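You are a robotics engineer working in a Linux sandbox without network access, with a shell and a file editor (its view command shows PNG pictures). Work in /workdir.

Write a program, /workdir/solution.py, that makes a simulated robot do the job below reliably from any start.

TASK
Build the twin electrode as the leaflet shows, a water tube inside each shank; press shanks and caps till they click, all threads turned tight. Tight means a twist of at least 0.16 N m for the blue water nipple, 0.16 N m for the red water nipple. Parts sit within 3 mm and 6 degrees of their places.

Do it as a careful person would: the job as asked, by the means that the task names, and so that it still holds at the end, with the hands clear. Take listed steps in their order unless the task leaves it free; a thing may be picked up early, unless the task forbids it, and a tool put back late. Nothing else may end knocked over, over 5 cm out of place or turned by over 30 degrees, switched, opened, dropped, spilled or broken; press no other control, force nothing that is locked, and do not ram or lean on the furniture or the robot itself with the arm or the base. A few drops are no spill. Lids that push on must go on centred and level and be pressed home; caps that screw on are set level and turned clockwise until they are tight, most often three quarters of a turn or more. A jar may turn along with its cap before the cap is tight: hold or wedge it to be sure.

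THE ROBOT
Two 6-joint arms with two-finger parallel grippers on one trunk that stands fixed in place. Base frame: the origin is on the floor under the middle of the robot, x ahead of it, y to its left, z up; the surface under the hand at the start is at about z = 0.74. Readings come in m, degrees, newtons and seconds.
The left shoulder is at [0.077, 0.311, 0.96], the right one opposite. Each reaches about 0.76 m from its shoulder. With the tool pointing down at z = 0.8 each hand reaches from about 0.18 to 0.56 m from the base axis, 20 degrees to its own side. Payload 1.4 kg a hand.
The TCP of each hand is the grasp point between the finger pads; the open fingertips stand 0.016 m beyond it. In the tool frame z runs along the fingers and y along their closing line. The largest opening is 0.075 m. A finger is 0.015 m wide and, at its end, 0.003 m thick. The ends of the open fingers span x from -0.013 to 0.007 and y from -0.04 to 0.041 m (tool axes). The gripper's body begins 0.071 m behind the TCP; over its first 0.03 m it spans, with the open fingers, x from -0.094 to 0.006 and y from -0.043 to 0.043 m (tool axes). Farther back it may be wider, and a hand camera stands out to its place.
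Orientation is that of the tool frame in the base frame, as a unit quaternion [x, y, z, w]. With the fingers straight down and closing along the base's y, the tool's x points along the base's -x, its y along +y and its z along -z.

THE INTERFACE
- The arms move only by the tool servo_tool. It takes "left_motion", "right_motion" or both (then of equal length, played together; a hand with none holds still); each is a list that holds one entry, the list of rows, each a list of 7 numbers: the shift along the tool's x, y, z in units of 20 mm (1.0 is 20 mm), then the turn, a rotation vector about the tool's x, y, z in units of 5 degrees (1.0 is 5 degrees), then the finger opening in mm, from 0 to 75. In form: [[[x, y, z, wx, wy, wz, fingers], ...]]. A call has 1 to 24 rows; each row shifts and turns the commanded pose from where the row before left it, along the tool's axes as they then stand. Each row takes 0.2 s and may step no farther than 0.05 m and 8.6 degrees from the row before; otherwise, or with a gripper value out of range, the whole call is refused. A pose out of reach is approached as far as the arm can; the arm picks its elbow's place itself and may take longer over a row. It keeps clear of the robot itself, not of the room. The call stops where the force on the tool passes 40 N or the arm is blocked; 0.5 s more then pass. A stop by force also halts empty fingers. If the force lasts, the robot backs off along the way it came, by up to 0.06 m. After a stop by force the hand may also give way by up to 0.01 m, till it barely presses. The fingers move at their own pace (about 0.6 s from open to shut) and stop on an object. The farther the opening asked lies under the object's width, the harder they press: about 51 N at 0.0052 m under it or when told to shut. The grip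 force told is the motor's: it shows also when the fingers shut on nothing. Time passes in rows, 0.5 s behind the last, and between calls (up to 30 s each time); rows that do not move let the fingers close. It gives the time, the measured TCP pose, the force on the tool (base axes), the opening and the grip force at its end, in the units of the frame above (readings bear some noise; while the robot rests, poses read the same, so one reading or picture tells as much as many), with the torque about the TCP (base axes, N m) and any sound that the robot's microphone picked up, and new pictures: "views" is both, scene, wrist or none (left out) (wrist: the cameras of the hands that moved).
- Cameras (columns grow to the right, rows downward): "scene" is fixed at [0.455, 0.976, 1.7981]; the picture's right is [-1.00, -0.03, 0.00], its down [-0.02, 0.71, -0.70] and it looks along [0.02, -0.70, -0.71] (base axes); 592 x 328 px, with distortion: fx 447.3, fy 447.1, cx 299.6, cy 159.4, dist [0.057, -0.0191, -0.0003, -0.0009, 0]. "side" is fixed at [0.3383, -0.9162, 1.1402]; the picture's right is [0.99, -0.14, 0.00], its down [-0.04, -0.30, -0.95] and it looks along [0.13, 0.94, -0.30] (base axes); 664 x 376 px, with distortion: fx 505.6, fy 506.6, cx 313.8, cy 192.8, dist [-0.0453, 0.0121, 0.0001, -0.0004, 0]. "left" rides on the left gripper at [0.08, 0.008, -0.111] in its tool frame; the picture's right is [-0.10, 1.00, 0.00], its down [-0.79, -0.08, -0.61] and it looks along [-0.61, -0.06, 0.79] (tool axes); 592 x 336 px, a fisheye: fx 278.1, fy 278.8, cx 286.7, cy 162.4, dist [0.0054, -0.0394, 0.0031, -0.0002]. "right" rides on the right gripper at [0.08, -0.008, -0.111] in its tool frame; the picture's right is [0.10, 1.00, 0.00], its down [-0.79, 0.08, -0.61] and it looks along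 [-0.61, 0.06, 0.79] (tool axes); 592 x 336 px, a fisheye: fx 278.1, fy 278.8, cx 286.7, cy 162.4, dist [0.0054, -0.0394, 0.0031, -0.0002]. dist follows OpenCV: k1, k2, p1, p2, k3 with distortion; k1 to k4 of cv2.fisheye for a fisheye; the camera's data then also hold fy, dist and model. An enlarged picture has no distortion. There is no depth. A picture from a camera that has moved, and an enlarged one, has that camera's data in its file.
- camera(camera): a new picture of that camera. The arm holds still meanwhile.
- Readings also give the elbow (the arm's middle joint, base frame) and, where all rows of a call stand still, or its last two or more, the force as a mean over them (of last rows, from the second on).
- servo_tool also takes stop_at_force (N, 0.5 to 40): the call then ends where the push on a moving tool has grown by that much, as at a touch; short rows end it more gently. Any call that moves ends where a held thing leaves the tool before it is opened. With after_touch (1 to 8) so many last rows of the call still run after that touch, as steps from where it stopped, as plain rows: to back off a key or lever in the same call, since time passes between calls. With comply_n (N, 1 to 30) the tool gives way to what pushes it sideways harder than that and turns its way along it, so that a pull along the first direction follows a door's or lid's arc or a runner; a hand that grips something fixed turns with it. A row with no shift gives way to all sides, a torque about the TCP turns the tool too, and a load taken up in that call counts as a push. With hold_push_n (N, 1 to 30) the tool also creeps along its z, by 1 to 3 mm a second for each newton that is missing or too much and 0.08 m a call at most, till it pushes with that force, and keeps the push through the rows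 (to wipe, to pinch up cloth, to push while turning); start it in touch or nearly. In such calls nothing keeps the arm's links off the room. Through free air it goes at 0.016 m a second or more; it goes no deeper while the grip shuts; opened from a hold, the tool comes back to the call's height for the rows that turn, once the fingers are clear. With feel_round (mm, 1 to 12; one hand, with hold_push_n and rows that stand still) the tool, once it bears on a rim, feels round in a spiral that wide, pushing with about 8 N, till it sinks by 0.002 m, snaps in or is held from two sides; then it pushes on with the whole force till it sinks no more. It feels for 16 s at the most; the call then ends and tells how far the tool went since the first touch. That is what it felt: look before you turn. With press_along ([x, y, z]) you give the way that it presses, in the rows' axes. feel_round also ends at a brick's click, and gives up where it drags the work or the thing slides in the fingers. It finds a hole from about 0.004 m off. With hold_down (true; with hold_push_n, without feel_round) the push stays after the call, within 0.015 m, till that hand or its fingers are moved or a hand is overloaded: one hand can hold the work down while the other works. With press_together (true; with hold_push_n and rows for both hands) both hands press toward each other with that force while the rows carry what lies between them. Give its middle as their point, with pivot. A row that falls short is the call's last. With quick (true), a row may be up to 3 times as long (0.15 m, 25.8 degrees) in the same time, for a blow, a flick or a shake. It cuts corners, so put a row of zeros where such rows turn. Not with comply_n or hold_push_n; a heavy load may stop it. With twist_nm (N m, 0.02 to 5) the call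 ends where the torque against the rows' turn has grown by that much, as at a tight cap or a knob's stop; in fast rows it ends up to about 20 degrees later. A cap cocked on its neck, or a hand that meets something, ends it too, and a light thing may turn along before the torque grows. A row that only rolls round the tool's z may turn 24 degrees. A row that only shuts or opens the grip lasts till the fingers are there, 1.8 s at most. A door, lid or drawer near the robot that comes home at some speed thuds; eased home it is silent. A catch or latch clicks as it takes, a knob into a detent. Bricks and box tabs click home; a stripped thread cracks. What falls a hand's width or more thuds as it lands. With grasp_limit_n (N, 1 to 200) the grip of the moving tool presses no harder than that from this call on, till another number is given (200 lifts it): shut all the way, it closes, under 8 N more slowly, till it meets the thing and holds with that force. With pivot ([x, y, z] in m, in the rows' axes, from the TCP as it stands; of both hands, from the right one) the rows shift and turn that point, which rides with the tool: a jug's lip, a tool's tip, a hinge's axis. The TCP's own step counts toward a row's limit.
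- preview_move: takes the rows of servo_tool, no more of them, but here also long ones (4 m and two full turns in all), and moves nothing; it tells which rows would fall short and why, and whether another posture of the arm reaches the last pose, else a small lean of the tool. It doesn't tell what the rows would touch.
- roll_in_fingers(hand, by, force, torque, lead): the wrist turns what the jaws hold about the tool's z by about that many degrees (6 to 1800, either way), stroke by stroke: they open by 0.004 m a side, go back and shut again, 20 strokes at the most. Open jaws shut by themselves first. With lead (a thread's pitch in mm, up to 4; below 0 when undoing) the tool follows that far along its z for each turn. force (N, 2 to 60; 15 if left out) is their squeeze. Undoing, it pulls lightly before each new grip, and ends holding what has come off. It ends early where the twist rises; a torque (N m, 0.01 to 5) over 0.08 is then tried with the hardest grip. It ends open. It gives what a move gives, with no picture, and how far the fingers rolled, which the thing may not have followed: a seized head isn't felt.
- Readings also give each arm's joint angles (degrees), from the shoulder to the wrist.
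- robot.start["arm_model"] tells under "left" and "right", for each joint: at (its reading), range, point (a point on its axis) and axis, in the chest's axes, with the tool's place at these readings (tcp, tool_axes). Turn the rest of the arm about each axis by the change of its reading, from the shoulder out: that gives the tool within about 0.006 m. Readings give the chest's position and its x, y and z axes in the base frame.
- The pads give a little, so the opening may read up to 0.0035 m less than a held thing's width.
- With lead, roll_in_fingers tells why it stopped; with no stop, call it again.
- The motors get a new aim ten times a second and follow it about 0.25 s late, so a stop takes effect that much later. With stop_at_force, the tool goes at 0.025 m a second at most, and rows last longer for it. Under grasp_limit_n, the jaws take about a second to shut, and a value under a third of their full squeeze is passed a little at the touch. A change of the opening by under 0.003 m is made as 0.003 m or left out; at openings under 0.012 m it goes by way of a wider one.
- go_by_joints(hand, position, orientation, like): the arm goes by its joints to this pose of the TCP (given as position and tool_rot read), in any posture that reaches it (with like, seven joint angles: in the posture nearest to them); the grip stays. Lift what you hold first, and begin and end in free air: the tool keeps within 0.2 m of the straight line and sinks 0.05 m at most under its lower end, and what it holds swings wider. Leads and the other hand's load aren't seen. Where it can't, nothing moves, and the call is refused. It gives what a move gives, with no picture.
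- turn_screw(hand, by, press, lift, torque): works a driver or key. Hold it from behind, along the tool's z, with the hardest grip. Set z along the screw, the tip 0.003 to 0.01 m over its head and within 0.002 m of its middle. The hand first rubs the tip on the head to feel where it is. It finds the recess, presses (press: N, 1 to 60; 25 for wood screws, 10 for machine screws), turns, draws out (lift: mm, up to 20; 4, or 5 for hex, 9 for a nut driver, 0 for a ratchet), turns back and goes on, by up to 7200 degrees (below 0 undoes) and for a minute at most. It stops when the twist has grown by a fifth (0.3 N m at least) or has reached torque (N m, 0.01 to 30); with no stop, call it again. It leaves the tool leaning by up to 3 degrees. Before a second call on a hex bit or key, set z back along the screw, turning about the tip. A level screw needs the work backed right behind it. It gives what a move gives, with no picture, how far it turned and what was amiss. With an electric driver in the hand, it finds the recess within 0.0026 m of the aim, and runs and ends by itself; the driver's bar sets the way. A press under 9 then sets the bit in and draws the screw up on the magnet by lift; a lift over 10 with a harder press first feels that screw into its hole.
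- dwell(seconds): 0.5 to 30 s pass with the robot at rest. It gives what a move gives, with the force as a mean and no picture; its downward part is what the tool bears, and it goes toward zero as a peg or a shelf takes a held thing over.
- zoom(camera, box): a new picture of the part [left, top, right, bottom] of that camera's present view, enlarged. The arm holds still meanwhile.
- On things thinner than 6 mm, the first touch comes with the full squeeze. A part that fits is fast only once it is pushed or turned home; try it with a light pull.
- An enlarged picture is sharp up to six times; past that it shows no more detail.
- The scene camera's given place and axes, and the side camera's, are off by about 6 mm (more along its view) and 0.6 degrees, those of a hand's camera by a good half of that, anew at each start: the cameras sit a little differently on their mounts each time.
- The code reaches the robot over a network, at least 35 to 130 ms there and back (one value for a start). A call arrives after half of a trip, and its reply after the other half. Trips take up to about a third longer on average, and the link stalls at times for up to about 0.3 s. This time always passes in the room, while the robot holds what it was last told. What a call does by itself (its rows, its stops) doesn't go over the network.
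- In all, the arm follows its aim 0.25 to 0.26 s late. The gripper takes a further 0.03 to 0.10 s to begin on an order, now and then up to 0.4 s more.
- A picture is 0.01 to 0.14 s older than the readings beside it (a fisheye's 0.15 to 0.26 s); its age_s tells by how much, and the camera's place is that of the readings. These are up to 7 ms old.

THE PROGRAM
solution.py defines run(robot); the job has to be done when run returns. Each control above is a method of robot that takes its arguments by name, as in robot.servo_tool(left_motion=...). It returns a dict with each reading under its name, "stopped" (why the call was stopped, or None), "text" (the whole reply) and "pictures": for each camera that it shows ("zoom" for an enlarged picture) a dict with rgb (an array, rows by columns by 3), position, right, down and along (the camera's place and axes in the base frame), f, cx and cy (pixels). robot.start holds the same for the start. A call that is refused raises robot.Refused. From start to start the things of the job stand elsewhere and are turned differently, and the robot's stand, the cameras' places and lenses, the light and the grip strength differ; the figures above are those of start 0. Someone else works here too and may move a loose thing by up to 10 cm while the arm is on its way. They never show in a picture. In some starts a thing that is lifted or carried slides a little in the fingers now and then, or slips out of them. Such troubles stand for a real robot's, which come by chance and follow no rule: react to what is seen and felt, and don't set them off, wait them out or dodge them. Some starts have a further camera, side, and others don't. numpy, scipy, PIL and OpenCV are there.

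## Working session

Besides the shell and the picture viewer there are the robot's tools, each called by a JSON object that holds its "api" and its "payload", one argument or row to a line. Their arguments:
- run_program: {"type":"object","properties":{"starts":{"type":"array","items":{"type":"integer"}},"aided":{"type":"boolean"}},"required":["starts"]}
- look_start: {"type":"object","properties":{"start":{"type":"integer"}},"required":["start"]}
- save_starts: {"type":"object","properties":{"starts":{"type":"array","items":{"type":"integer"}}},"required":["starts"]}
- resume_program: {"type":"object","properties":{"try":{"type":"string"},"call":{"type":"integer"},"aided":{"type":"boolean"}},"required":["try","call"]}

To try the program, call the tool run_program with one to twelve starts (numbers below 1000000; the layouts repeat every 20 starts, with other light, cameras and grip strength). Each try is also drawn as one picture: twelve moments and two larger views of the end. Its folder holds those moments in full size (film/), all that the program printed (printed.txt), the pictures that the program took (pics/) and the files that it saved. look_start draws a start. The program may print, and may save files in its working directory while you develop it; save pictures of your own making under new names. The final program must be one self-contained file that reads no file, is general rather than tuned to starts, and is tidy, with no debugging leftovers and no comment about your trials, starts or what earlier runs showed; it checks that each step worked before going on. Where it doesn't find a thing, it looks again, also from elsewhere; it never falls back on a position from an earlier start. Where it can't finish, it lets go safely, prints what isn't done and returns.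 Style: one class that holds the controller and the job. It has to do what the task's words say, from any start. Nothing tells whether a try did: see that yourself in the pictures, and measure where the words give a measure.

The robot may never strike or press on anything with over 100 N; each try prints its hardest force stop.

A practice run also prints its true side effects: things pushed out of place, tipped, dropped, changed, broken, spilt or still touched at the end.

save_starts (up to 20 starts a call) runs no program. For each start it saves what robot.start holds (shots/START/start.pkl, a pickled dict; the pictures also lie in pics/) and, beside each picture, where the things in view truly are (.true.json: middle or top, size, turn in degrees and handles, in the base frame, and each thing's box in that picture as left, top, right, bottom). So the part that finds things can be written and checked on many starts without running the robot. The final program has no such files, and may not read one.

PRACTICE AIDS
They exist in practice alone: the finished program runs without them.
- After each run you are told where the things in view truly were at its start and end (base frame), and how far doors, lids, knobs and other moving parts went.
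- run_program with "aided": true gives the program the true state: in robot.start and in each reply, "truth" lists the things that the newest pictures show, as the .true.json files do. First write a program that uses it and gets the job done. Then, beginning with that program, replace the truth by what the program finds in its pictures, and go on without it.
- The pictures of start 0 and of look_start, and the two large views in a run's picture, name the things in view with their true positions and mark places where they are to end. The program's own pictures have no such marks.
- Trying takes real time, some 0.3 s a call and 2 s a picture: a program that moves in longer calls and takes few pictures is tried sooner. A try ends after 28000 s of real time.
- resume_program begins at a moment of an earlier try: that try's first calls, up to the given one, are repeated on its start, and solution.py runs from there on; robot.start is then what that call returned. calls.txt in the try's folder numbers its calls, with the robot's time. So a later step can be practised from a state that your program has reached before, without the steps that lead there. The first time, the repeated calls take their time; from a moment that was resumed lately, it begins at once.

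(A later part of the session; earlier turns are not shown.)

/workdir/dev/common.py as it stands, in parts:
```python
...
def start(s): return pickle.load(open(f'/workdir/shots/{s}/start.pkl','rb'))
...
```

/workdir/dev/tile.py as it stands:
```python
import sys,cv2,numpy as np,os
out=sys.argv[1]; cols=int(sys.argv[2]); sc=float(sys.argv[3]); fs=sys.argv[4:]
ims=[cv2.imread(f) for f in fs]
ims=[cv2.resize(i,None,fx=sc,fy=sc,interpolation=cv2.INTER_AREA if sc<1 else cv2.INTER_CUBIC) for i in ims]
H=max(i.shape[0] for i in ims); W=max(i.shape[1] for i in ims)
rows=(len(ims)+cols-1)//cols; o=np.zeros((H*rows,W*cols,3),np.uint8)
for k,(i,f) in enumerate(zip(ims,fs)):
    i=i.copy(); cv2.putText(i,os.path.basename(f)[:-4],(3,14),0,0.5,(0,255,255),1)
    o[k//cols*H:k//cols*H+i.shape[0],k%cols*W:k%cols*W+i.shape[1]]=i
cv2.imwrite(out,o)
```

View /workdir/dev/t2.png

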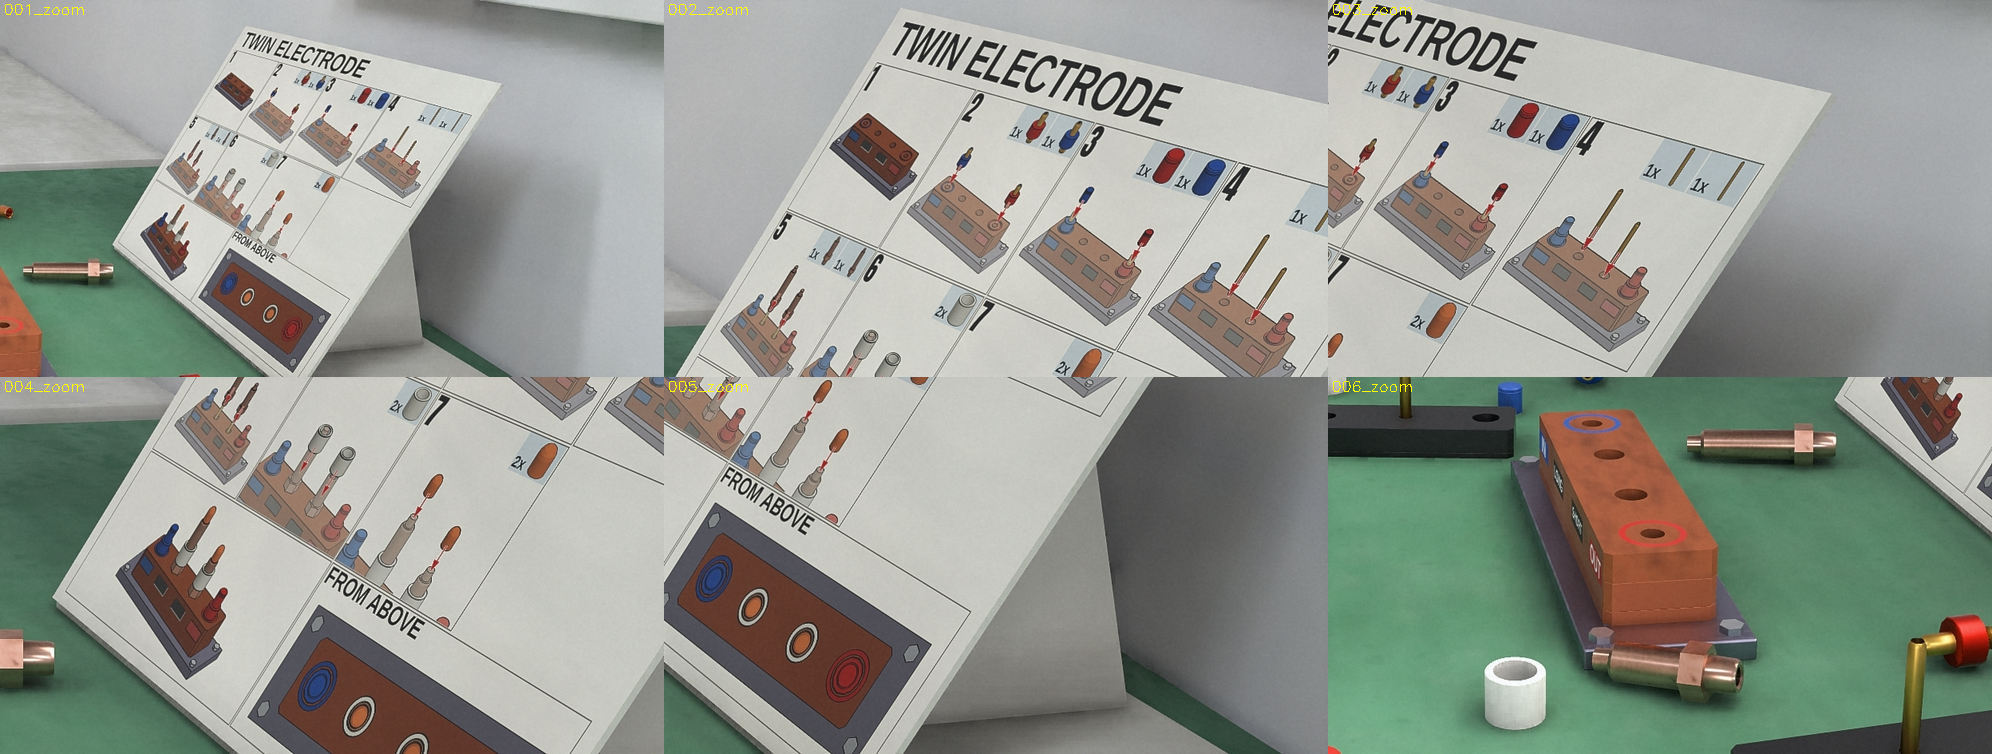

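View /workdir/dev/sheet_scene0.png

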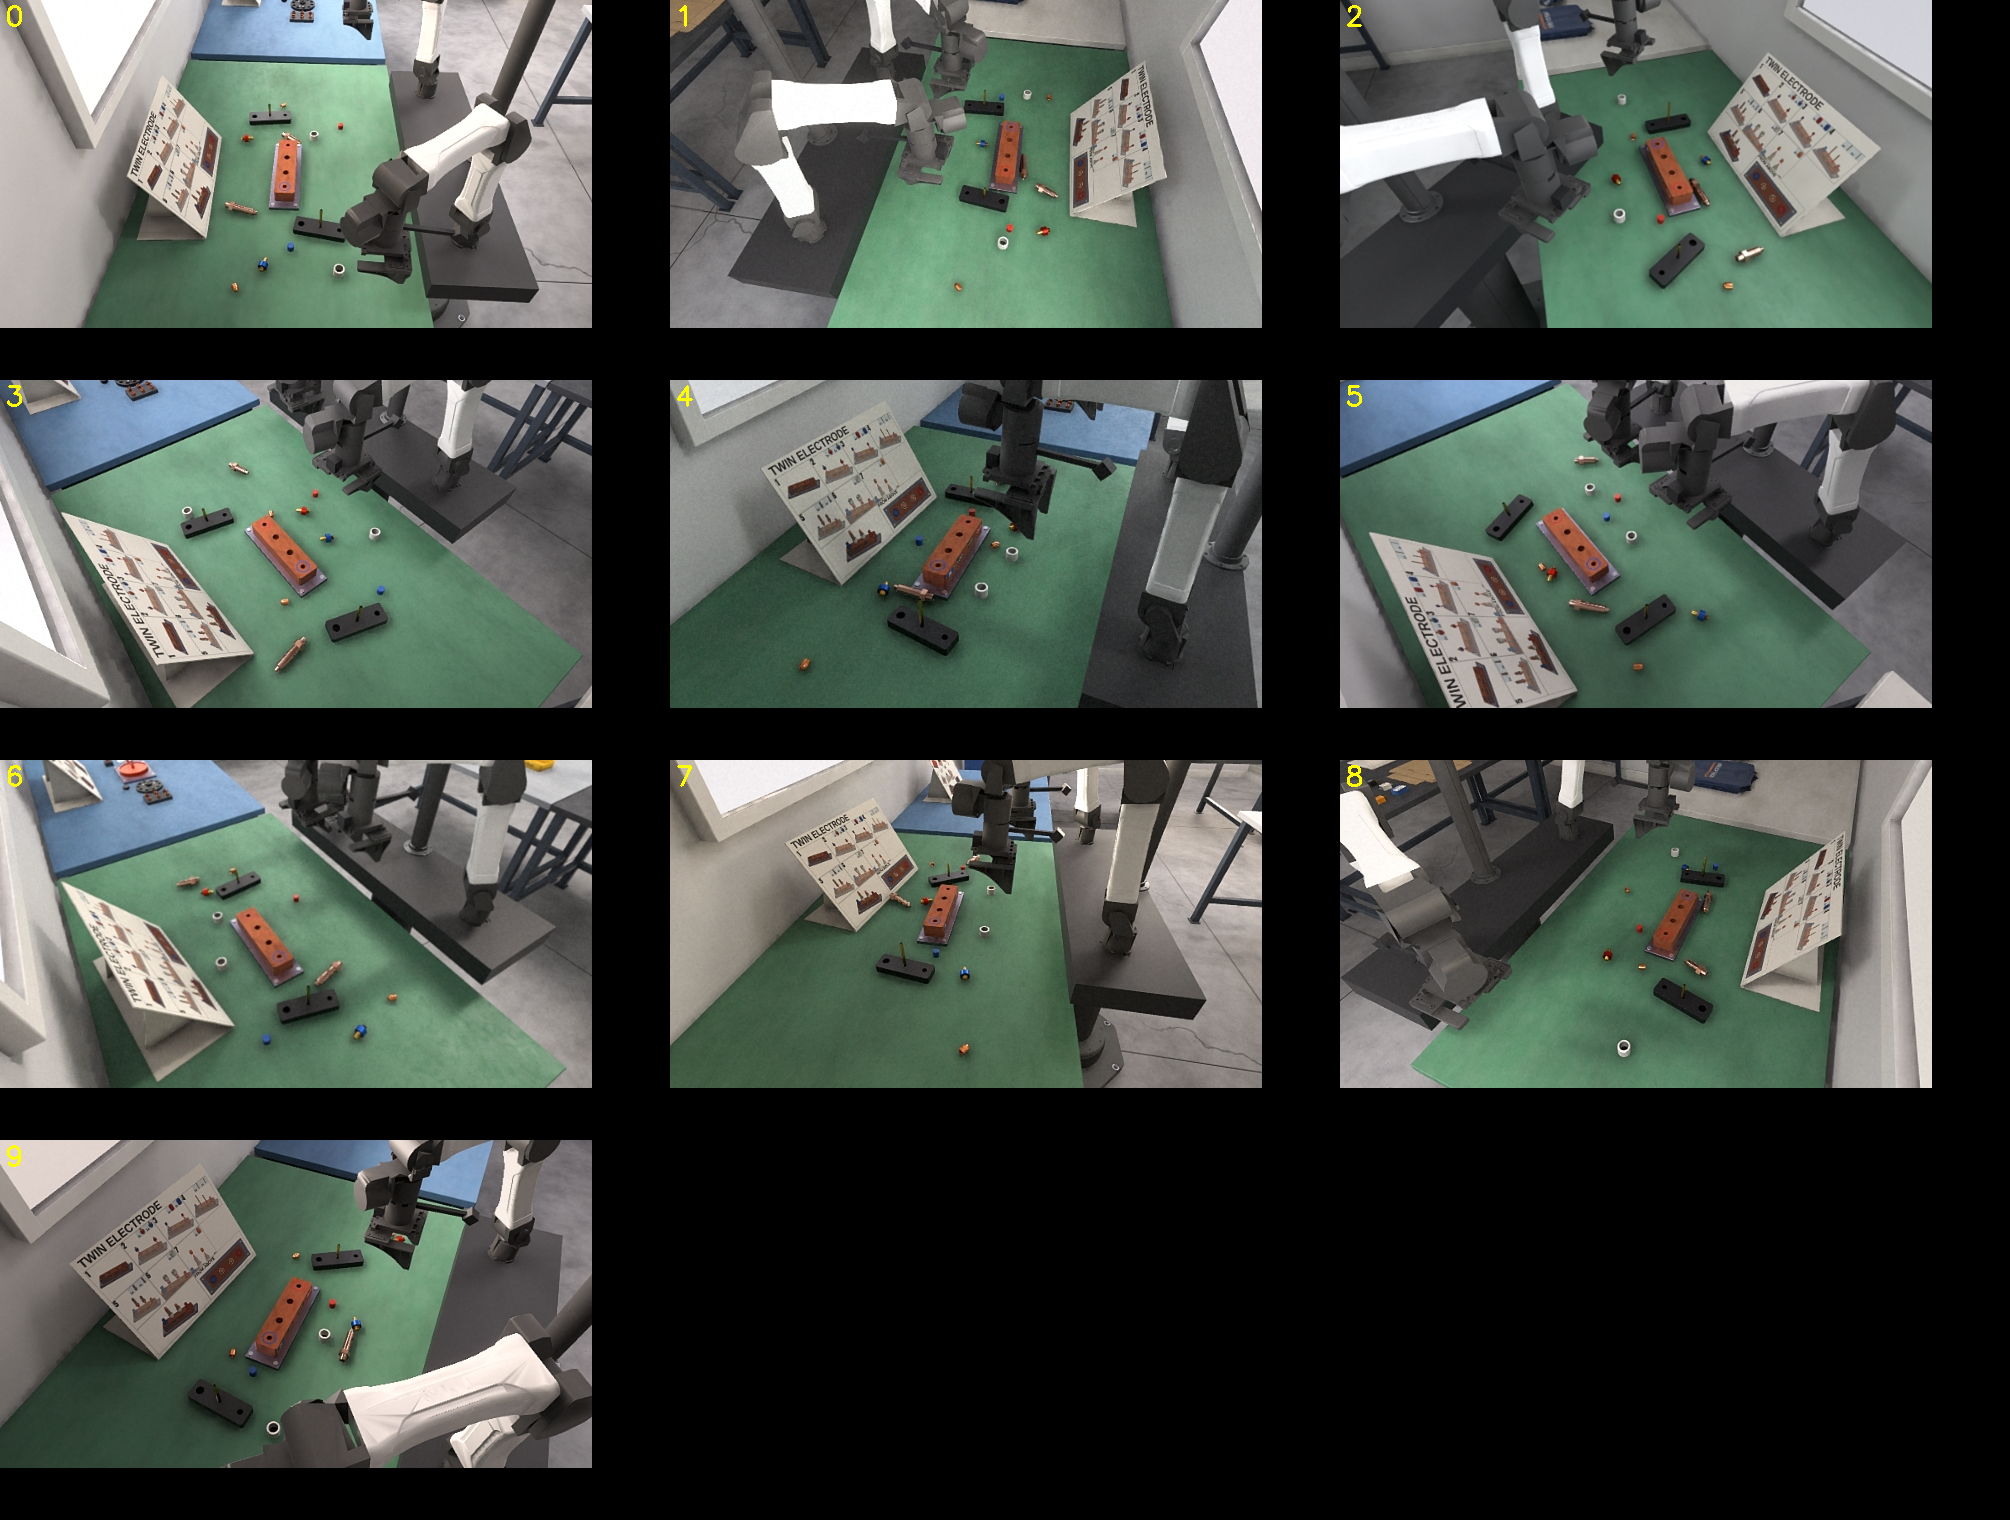

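View /workdir/dev/sheet_scene1.png

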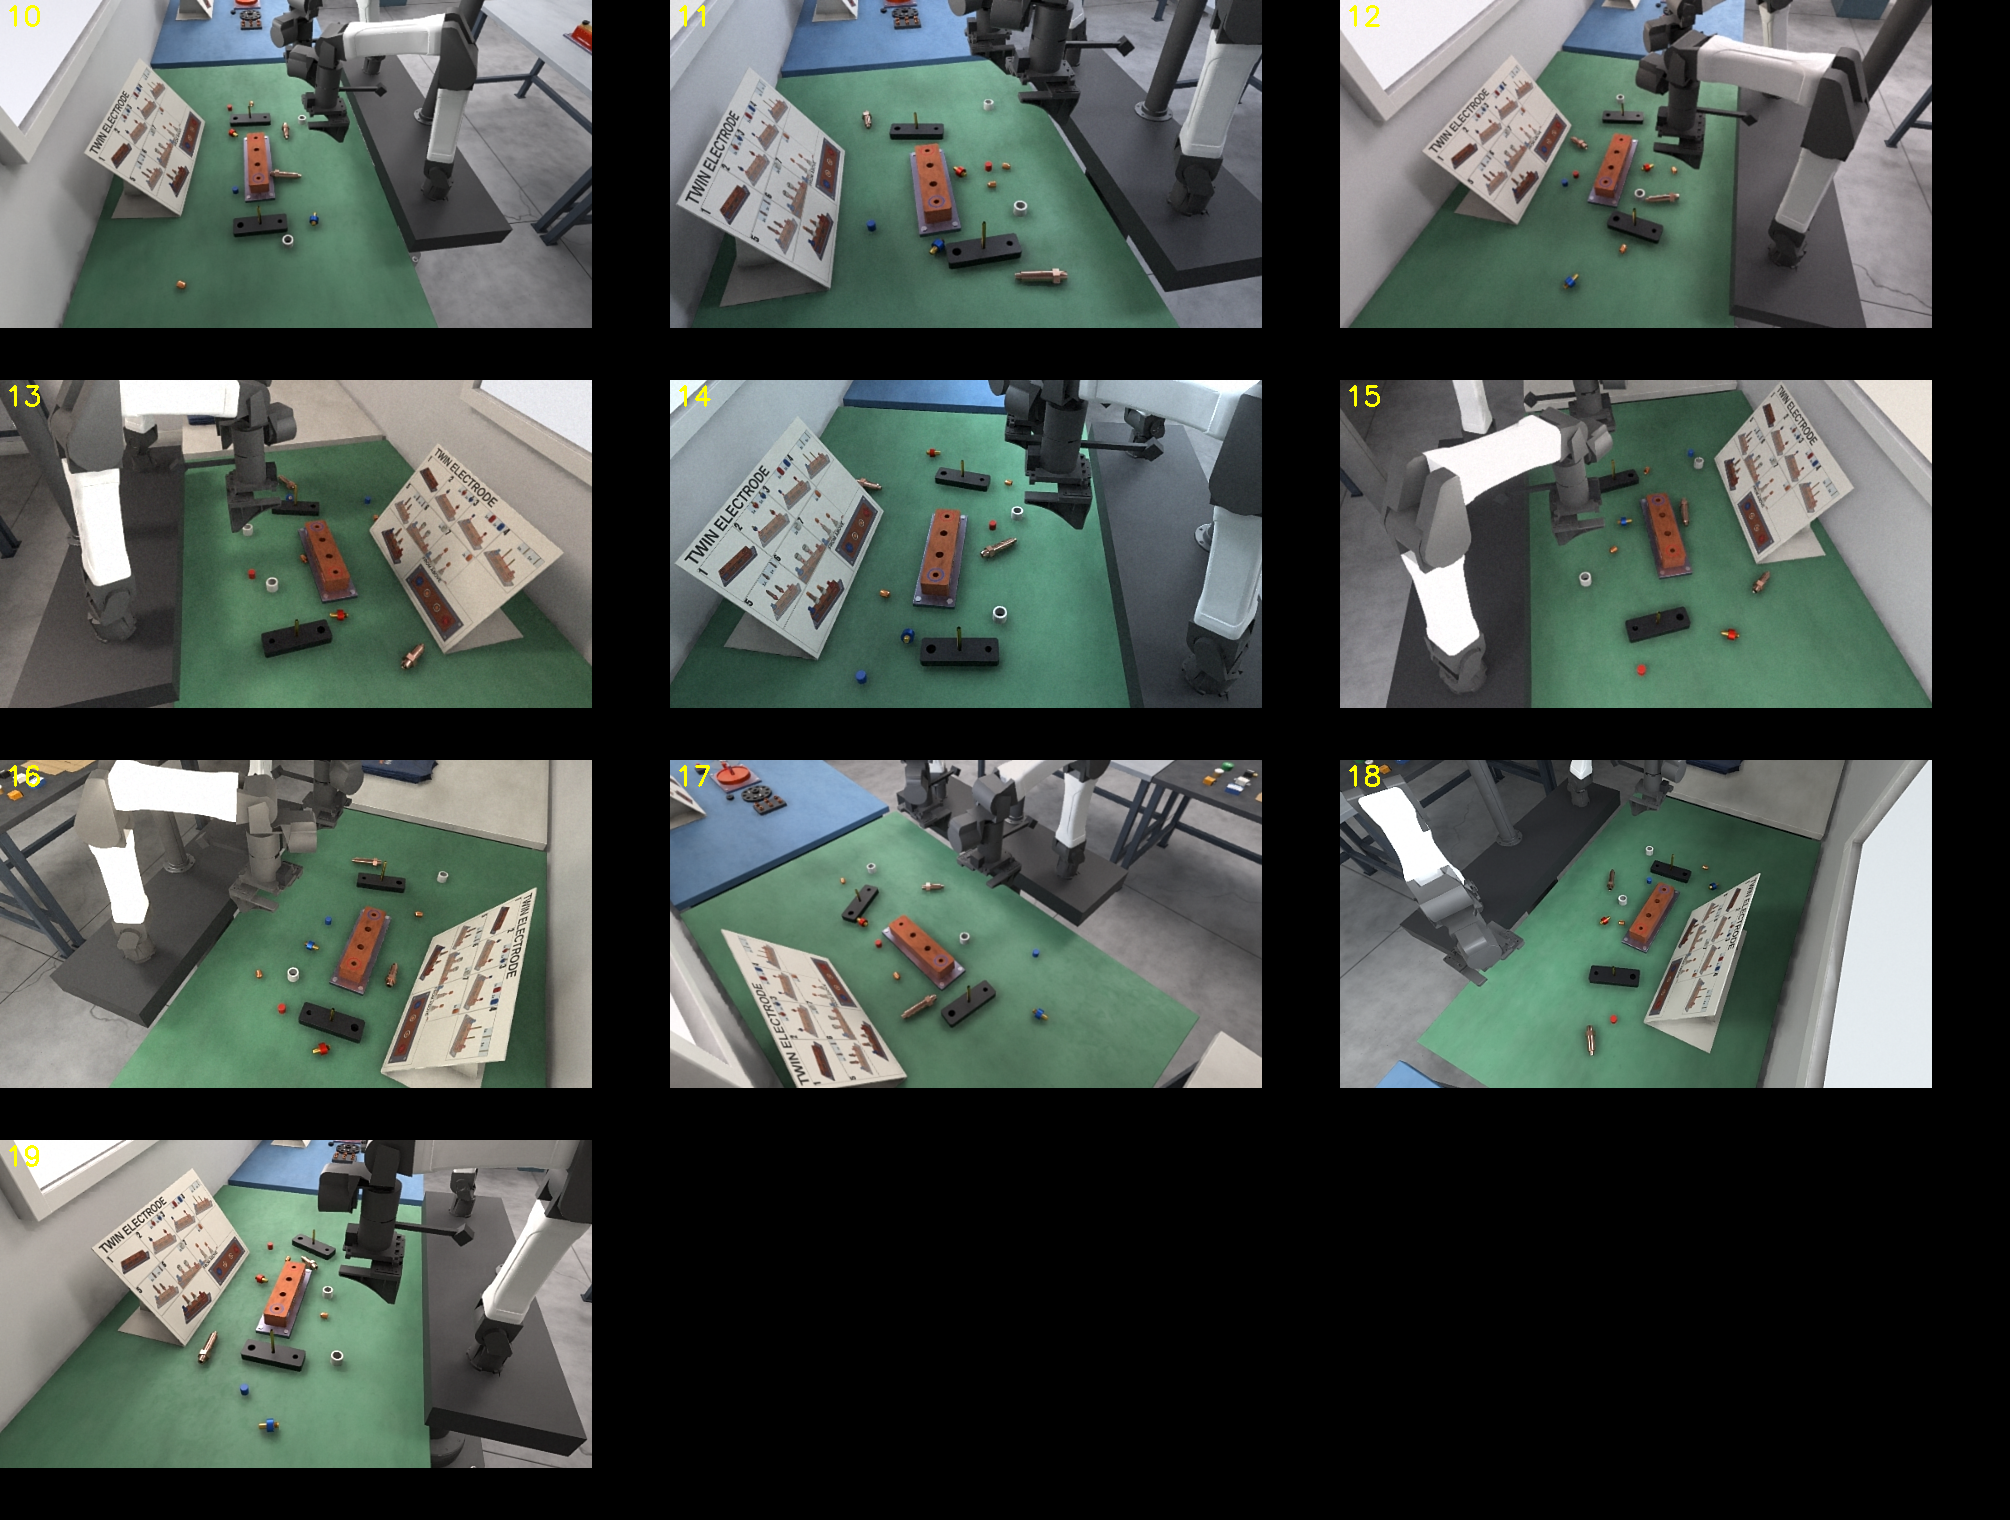

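```bash
cd /workdir; python3 dev/tile.py dev/t.png 3 1 runs/006_start0/pics/{011,017,022}_zoom.png; python3 -c "
import sys; sys.path.insert(0,'dev')
from common import *
for s in range(20):
    st=start(s); print(s,st['chest position'],st['left_position'],st['right_position'],[k for k in st['pictures']],st['pictures']['scene']['position'], st['pictures']['scene']['rgb'].shape, round(st['pictures']['scene']['f']))
print({k:v for k,v in st['pictures']['left'].items() if k!='rgb'})
"
```

```text
0 [0.0001, 0.0001, 0.9599] [0.2622, 0.4664, 0.9981] [0.2616, -0.4604, 1.007] ['scene', 'right', 'left', 'side'] [0.455  0.976  1.7981] (328, 592, 3) 447
1 [0.0002, 0.0, 0.9599] [0.2962, 0.1531, 0.9756] [0.298, -0.1505, 0.9752] ['scene', 'right', 'left', 'side'] [ 0.4962 -0.5591  1.6377] (328, 592, 3) 326
2 [0.0, 0.0, 0.96] [0.1573, 0.5389, 0.9962] [0.2684, 0.0477, 0.9736] ['scene', 'right', 'left', 'side'] [ 0.6245 -0.2024  1.503 ] (328, 592, 3) 352
3 [0.0, -0.0001, 0.96] [0.3345, 0.2092, 0.9755] [0.2669, -0.0586, 0.9999] ['scene', 'right', 'left', 'side'] [0.8199 0.6198 1.5658] (328, 592, 3) 344
4 [0.0001, 0.0001, 0.96] [0.2995, 0.2581, 1.0309] [0.2996, -0.3949, 0.971] ['scene', 'right', 'left', 'side'] [0.1817 0.8506 1.4574] (328, 592, 3) 446
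5 [-0.0, -0.0001, 0.9601] [0.3129, 0.1149, 0.9982] [0.3147, -0.1128, 0.9749] ['scene', 'right', 'left', 'side'] [0.7119 0.411  1.5982] (328, 592, 3) 359
6 [-0.0001, -0.0, 0.9599] [0.2581, 0.093, 1.0286] [0.2596, -0.0872, 1.0122] ['scene', 'right', 'left', 'side'] [0.7799 0.5998 1.5289] (328, 592, 3) 354
7 [0.0002, -0.0, 0.96] [0.3169, 0.2346, 0.975] [0.2647, -0.0715, 0.9757] ['scene', 'right', 'left', 'side'] [0.3078 0.9186 1.3713] (328, 592, 3) 318
8 [-0.0, 0.0002, 0.96] [0.3552, 0.2731, 0.9756] [0.2936, -0.4085, 0.9725] ['scene', 'right', 'left', 'side'] [ 0.759 -0.606  1.546] (328, 592, 3) 364
9 [0.0001, -0.0001, 0.9599] [0.2457, 0.4827, 1.0144] [0.267, -0.0599, 1.0012] ['scene', 'right', 'left', 'side'] [0.2367 0.6136 1.6444] (328, 592, 3) 412
10 [-0.0001, -0.0001, 0.9598] [0.299, 0.1505, 0.9758] [0.3207, -0.0946, 0.9749] ['scene', 'right', 'left', 'side'] [0.4966 0.7918 1.5566] (328, 592, 3) 330
11 [0.0001, 0.0001, 0.9599] [0.2895, 0.1657, 1.0189] [0.3107, -0.1201, 0.975] ['scene', 'right', 'left', 'side'] [0.5638 0.7571 1.4354] (328, 592, 3) 400
12 [-0.0001, 0.0, 0.9601] [0.2827, 0.177, 1.012] [0.3175, -0.1028, 0.9751] ['scene', 'right', 'left', 'side'] [0.2892 0.7009 1.5469] (328, 592, 3) 332
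13 [0.0002, -0.0002, 0.96] [0.2987, 0.1517, 1.0041] [0.2995, -0.148, 0.9753] ['scene', 'right', 'left', 'side'] [ 0.3004 -0.7845  1.4453] (328, 592, 3) 367
14 [-0.0001, 0.0001, 0.9599] [0.2625, 0.0789, 1.0098] [0.3083, -0.1206, 0.9756] ['scene', 'right', 'left', 'side'] [0.4008 0.6413 1.4983] (328, 592, 3) 422
15 [-0.0, 0.0001, 0.9599] [0.3266, 0.2212, 0.9751] [0.2662, -0.0612, 0.9746] ['scene', 'right', 'left', 'side'] [ 0.34   -0.6044  1.6135] (328, 592, 3) 388
16 [-0.0, -0.0, 0.96] [0.3037, 0.1372, 1.0002] [0.2948, -0.1575, 1.0047] ['scene', 'right', 'left', 'side'] [ 0.6217 -0.6357  1.572 ] (328, 592, 3) 372
17 [-0.0, 0.0001, 0.9599] [0.3096, 0.2442, 0.975] [0.2687, -0.0442, 0.9751] ['scene', 'right', 'left', 'side'] [0.8331 0.6795 1.6101] (328, 592, 3) 351
18 [-0.0001, 0.0, 0.9601] [0.3488, 0.2391, 0.9753] [0.2817, -0.432, 0.971] ['scene', 'right', 'left', 'side'] [ 0.7694 -0.5741  1.6329] (328, 592, 3) 314
19 [0.0001, 0.0001, 0.96] [0.2632, 0.2951, 1.0128] [0.3017, -0.3865, 0.9687] ['scene', 'right', 'left', 'side'] [0.3121 0.8361 1.4516] (328, 592, 3) 363
{'position': array([0.1828, 0.3025, 1.124 ]), 'right': array([0.098 , 0.9952, 0.005 ]), 'down': array([ 0.7867, -0.0806,  0.6121]), 'along': array([ 0.6096, -0.056 , -0.7908]), 'f': 278.1, 'cx': 286.7, 'cy': 162.4, 'fy': 278.8, 'dist': array([ 0.0054, -0.0394,  0.0031, -0.0002]), 'model': 'fisheye', 'age_s': 0.175}
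```

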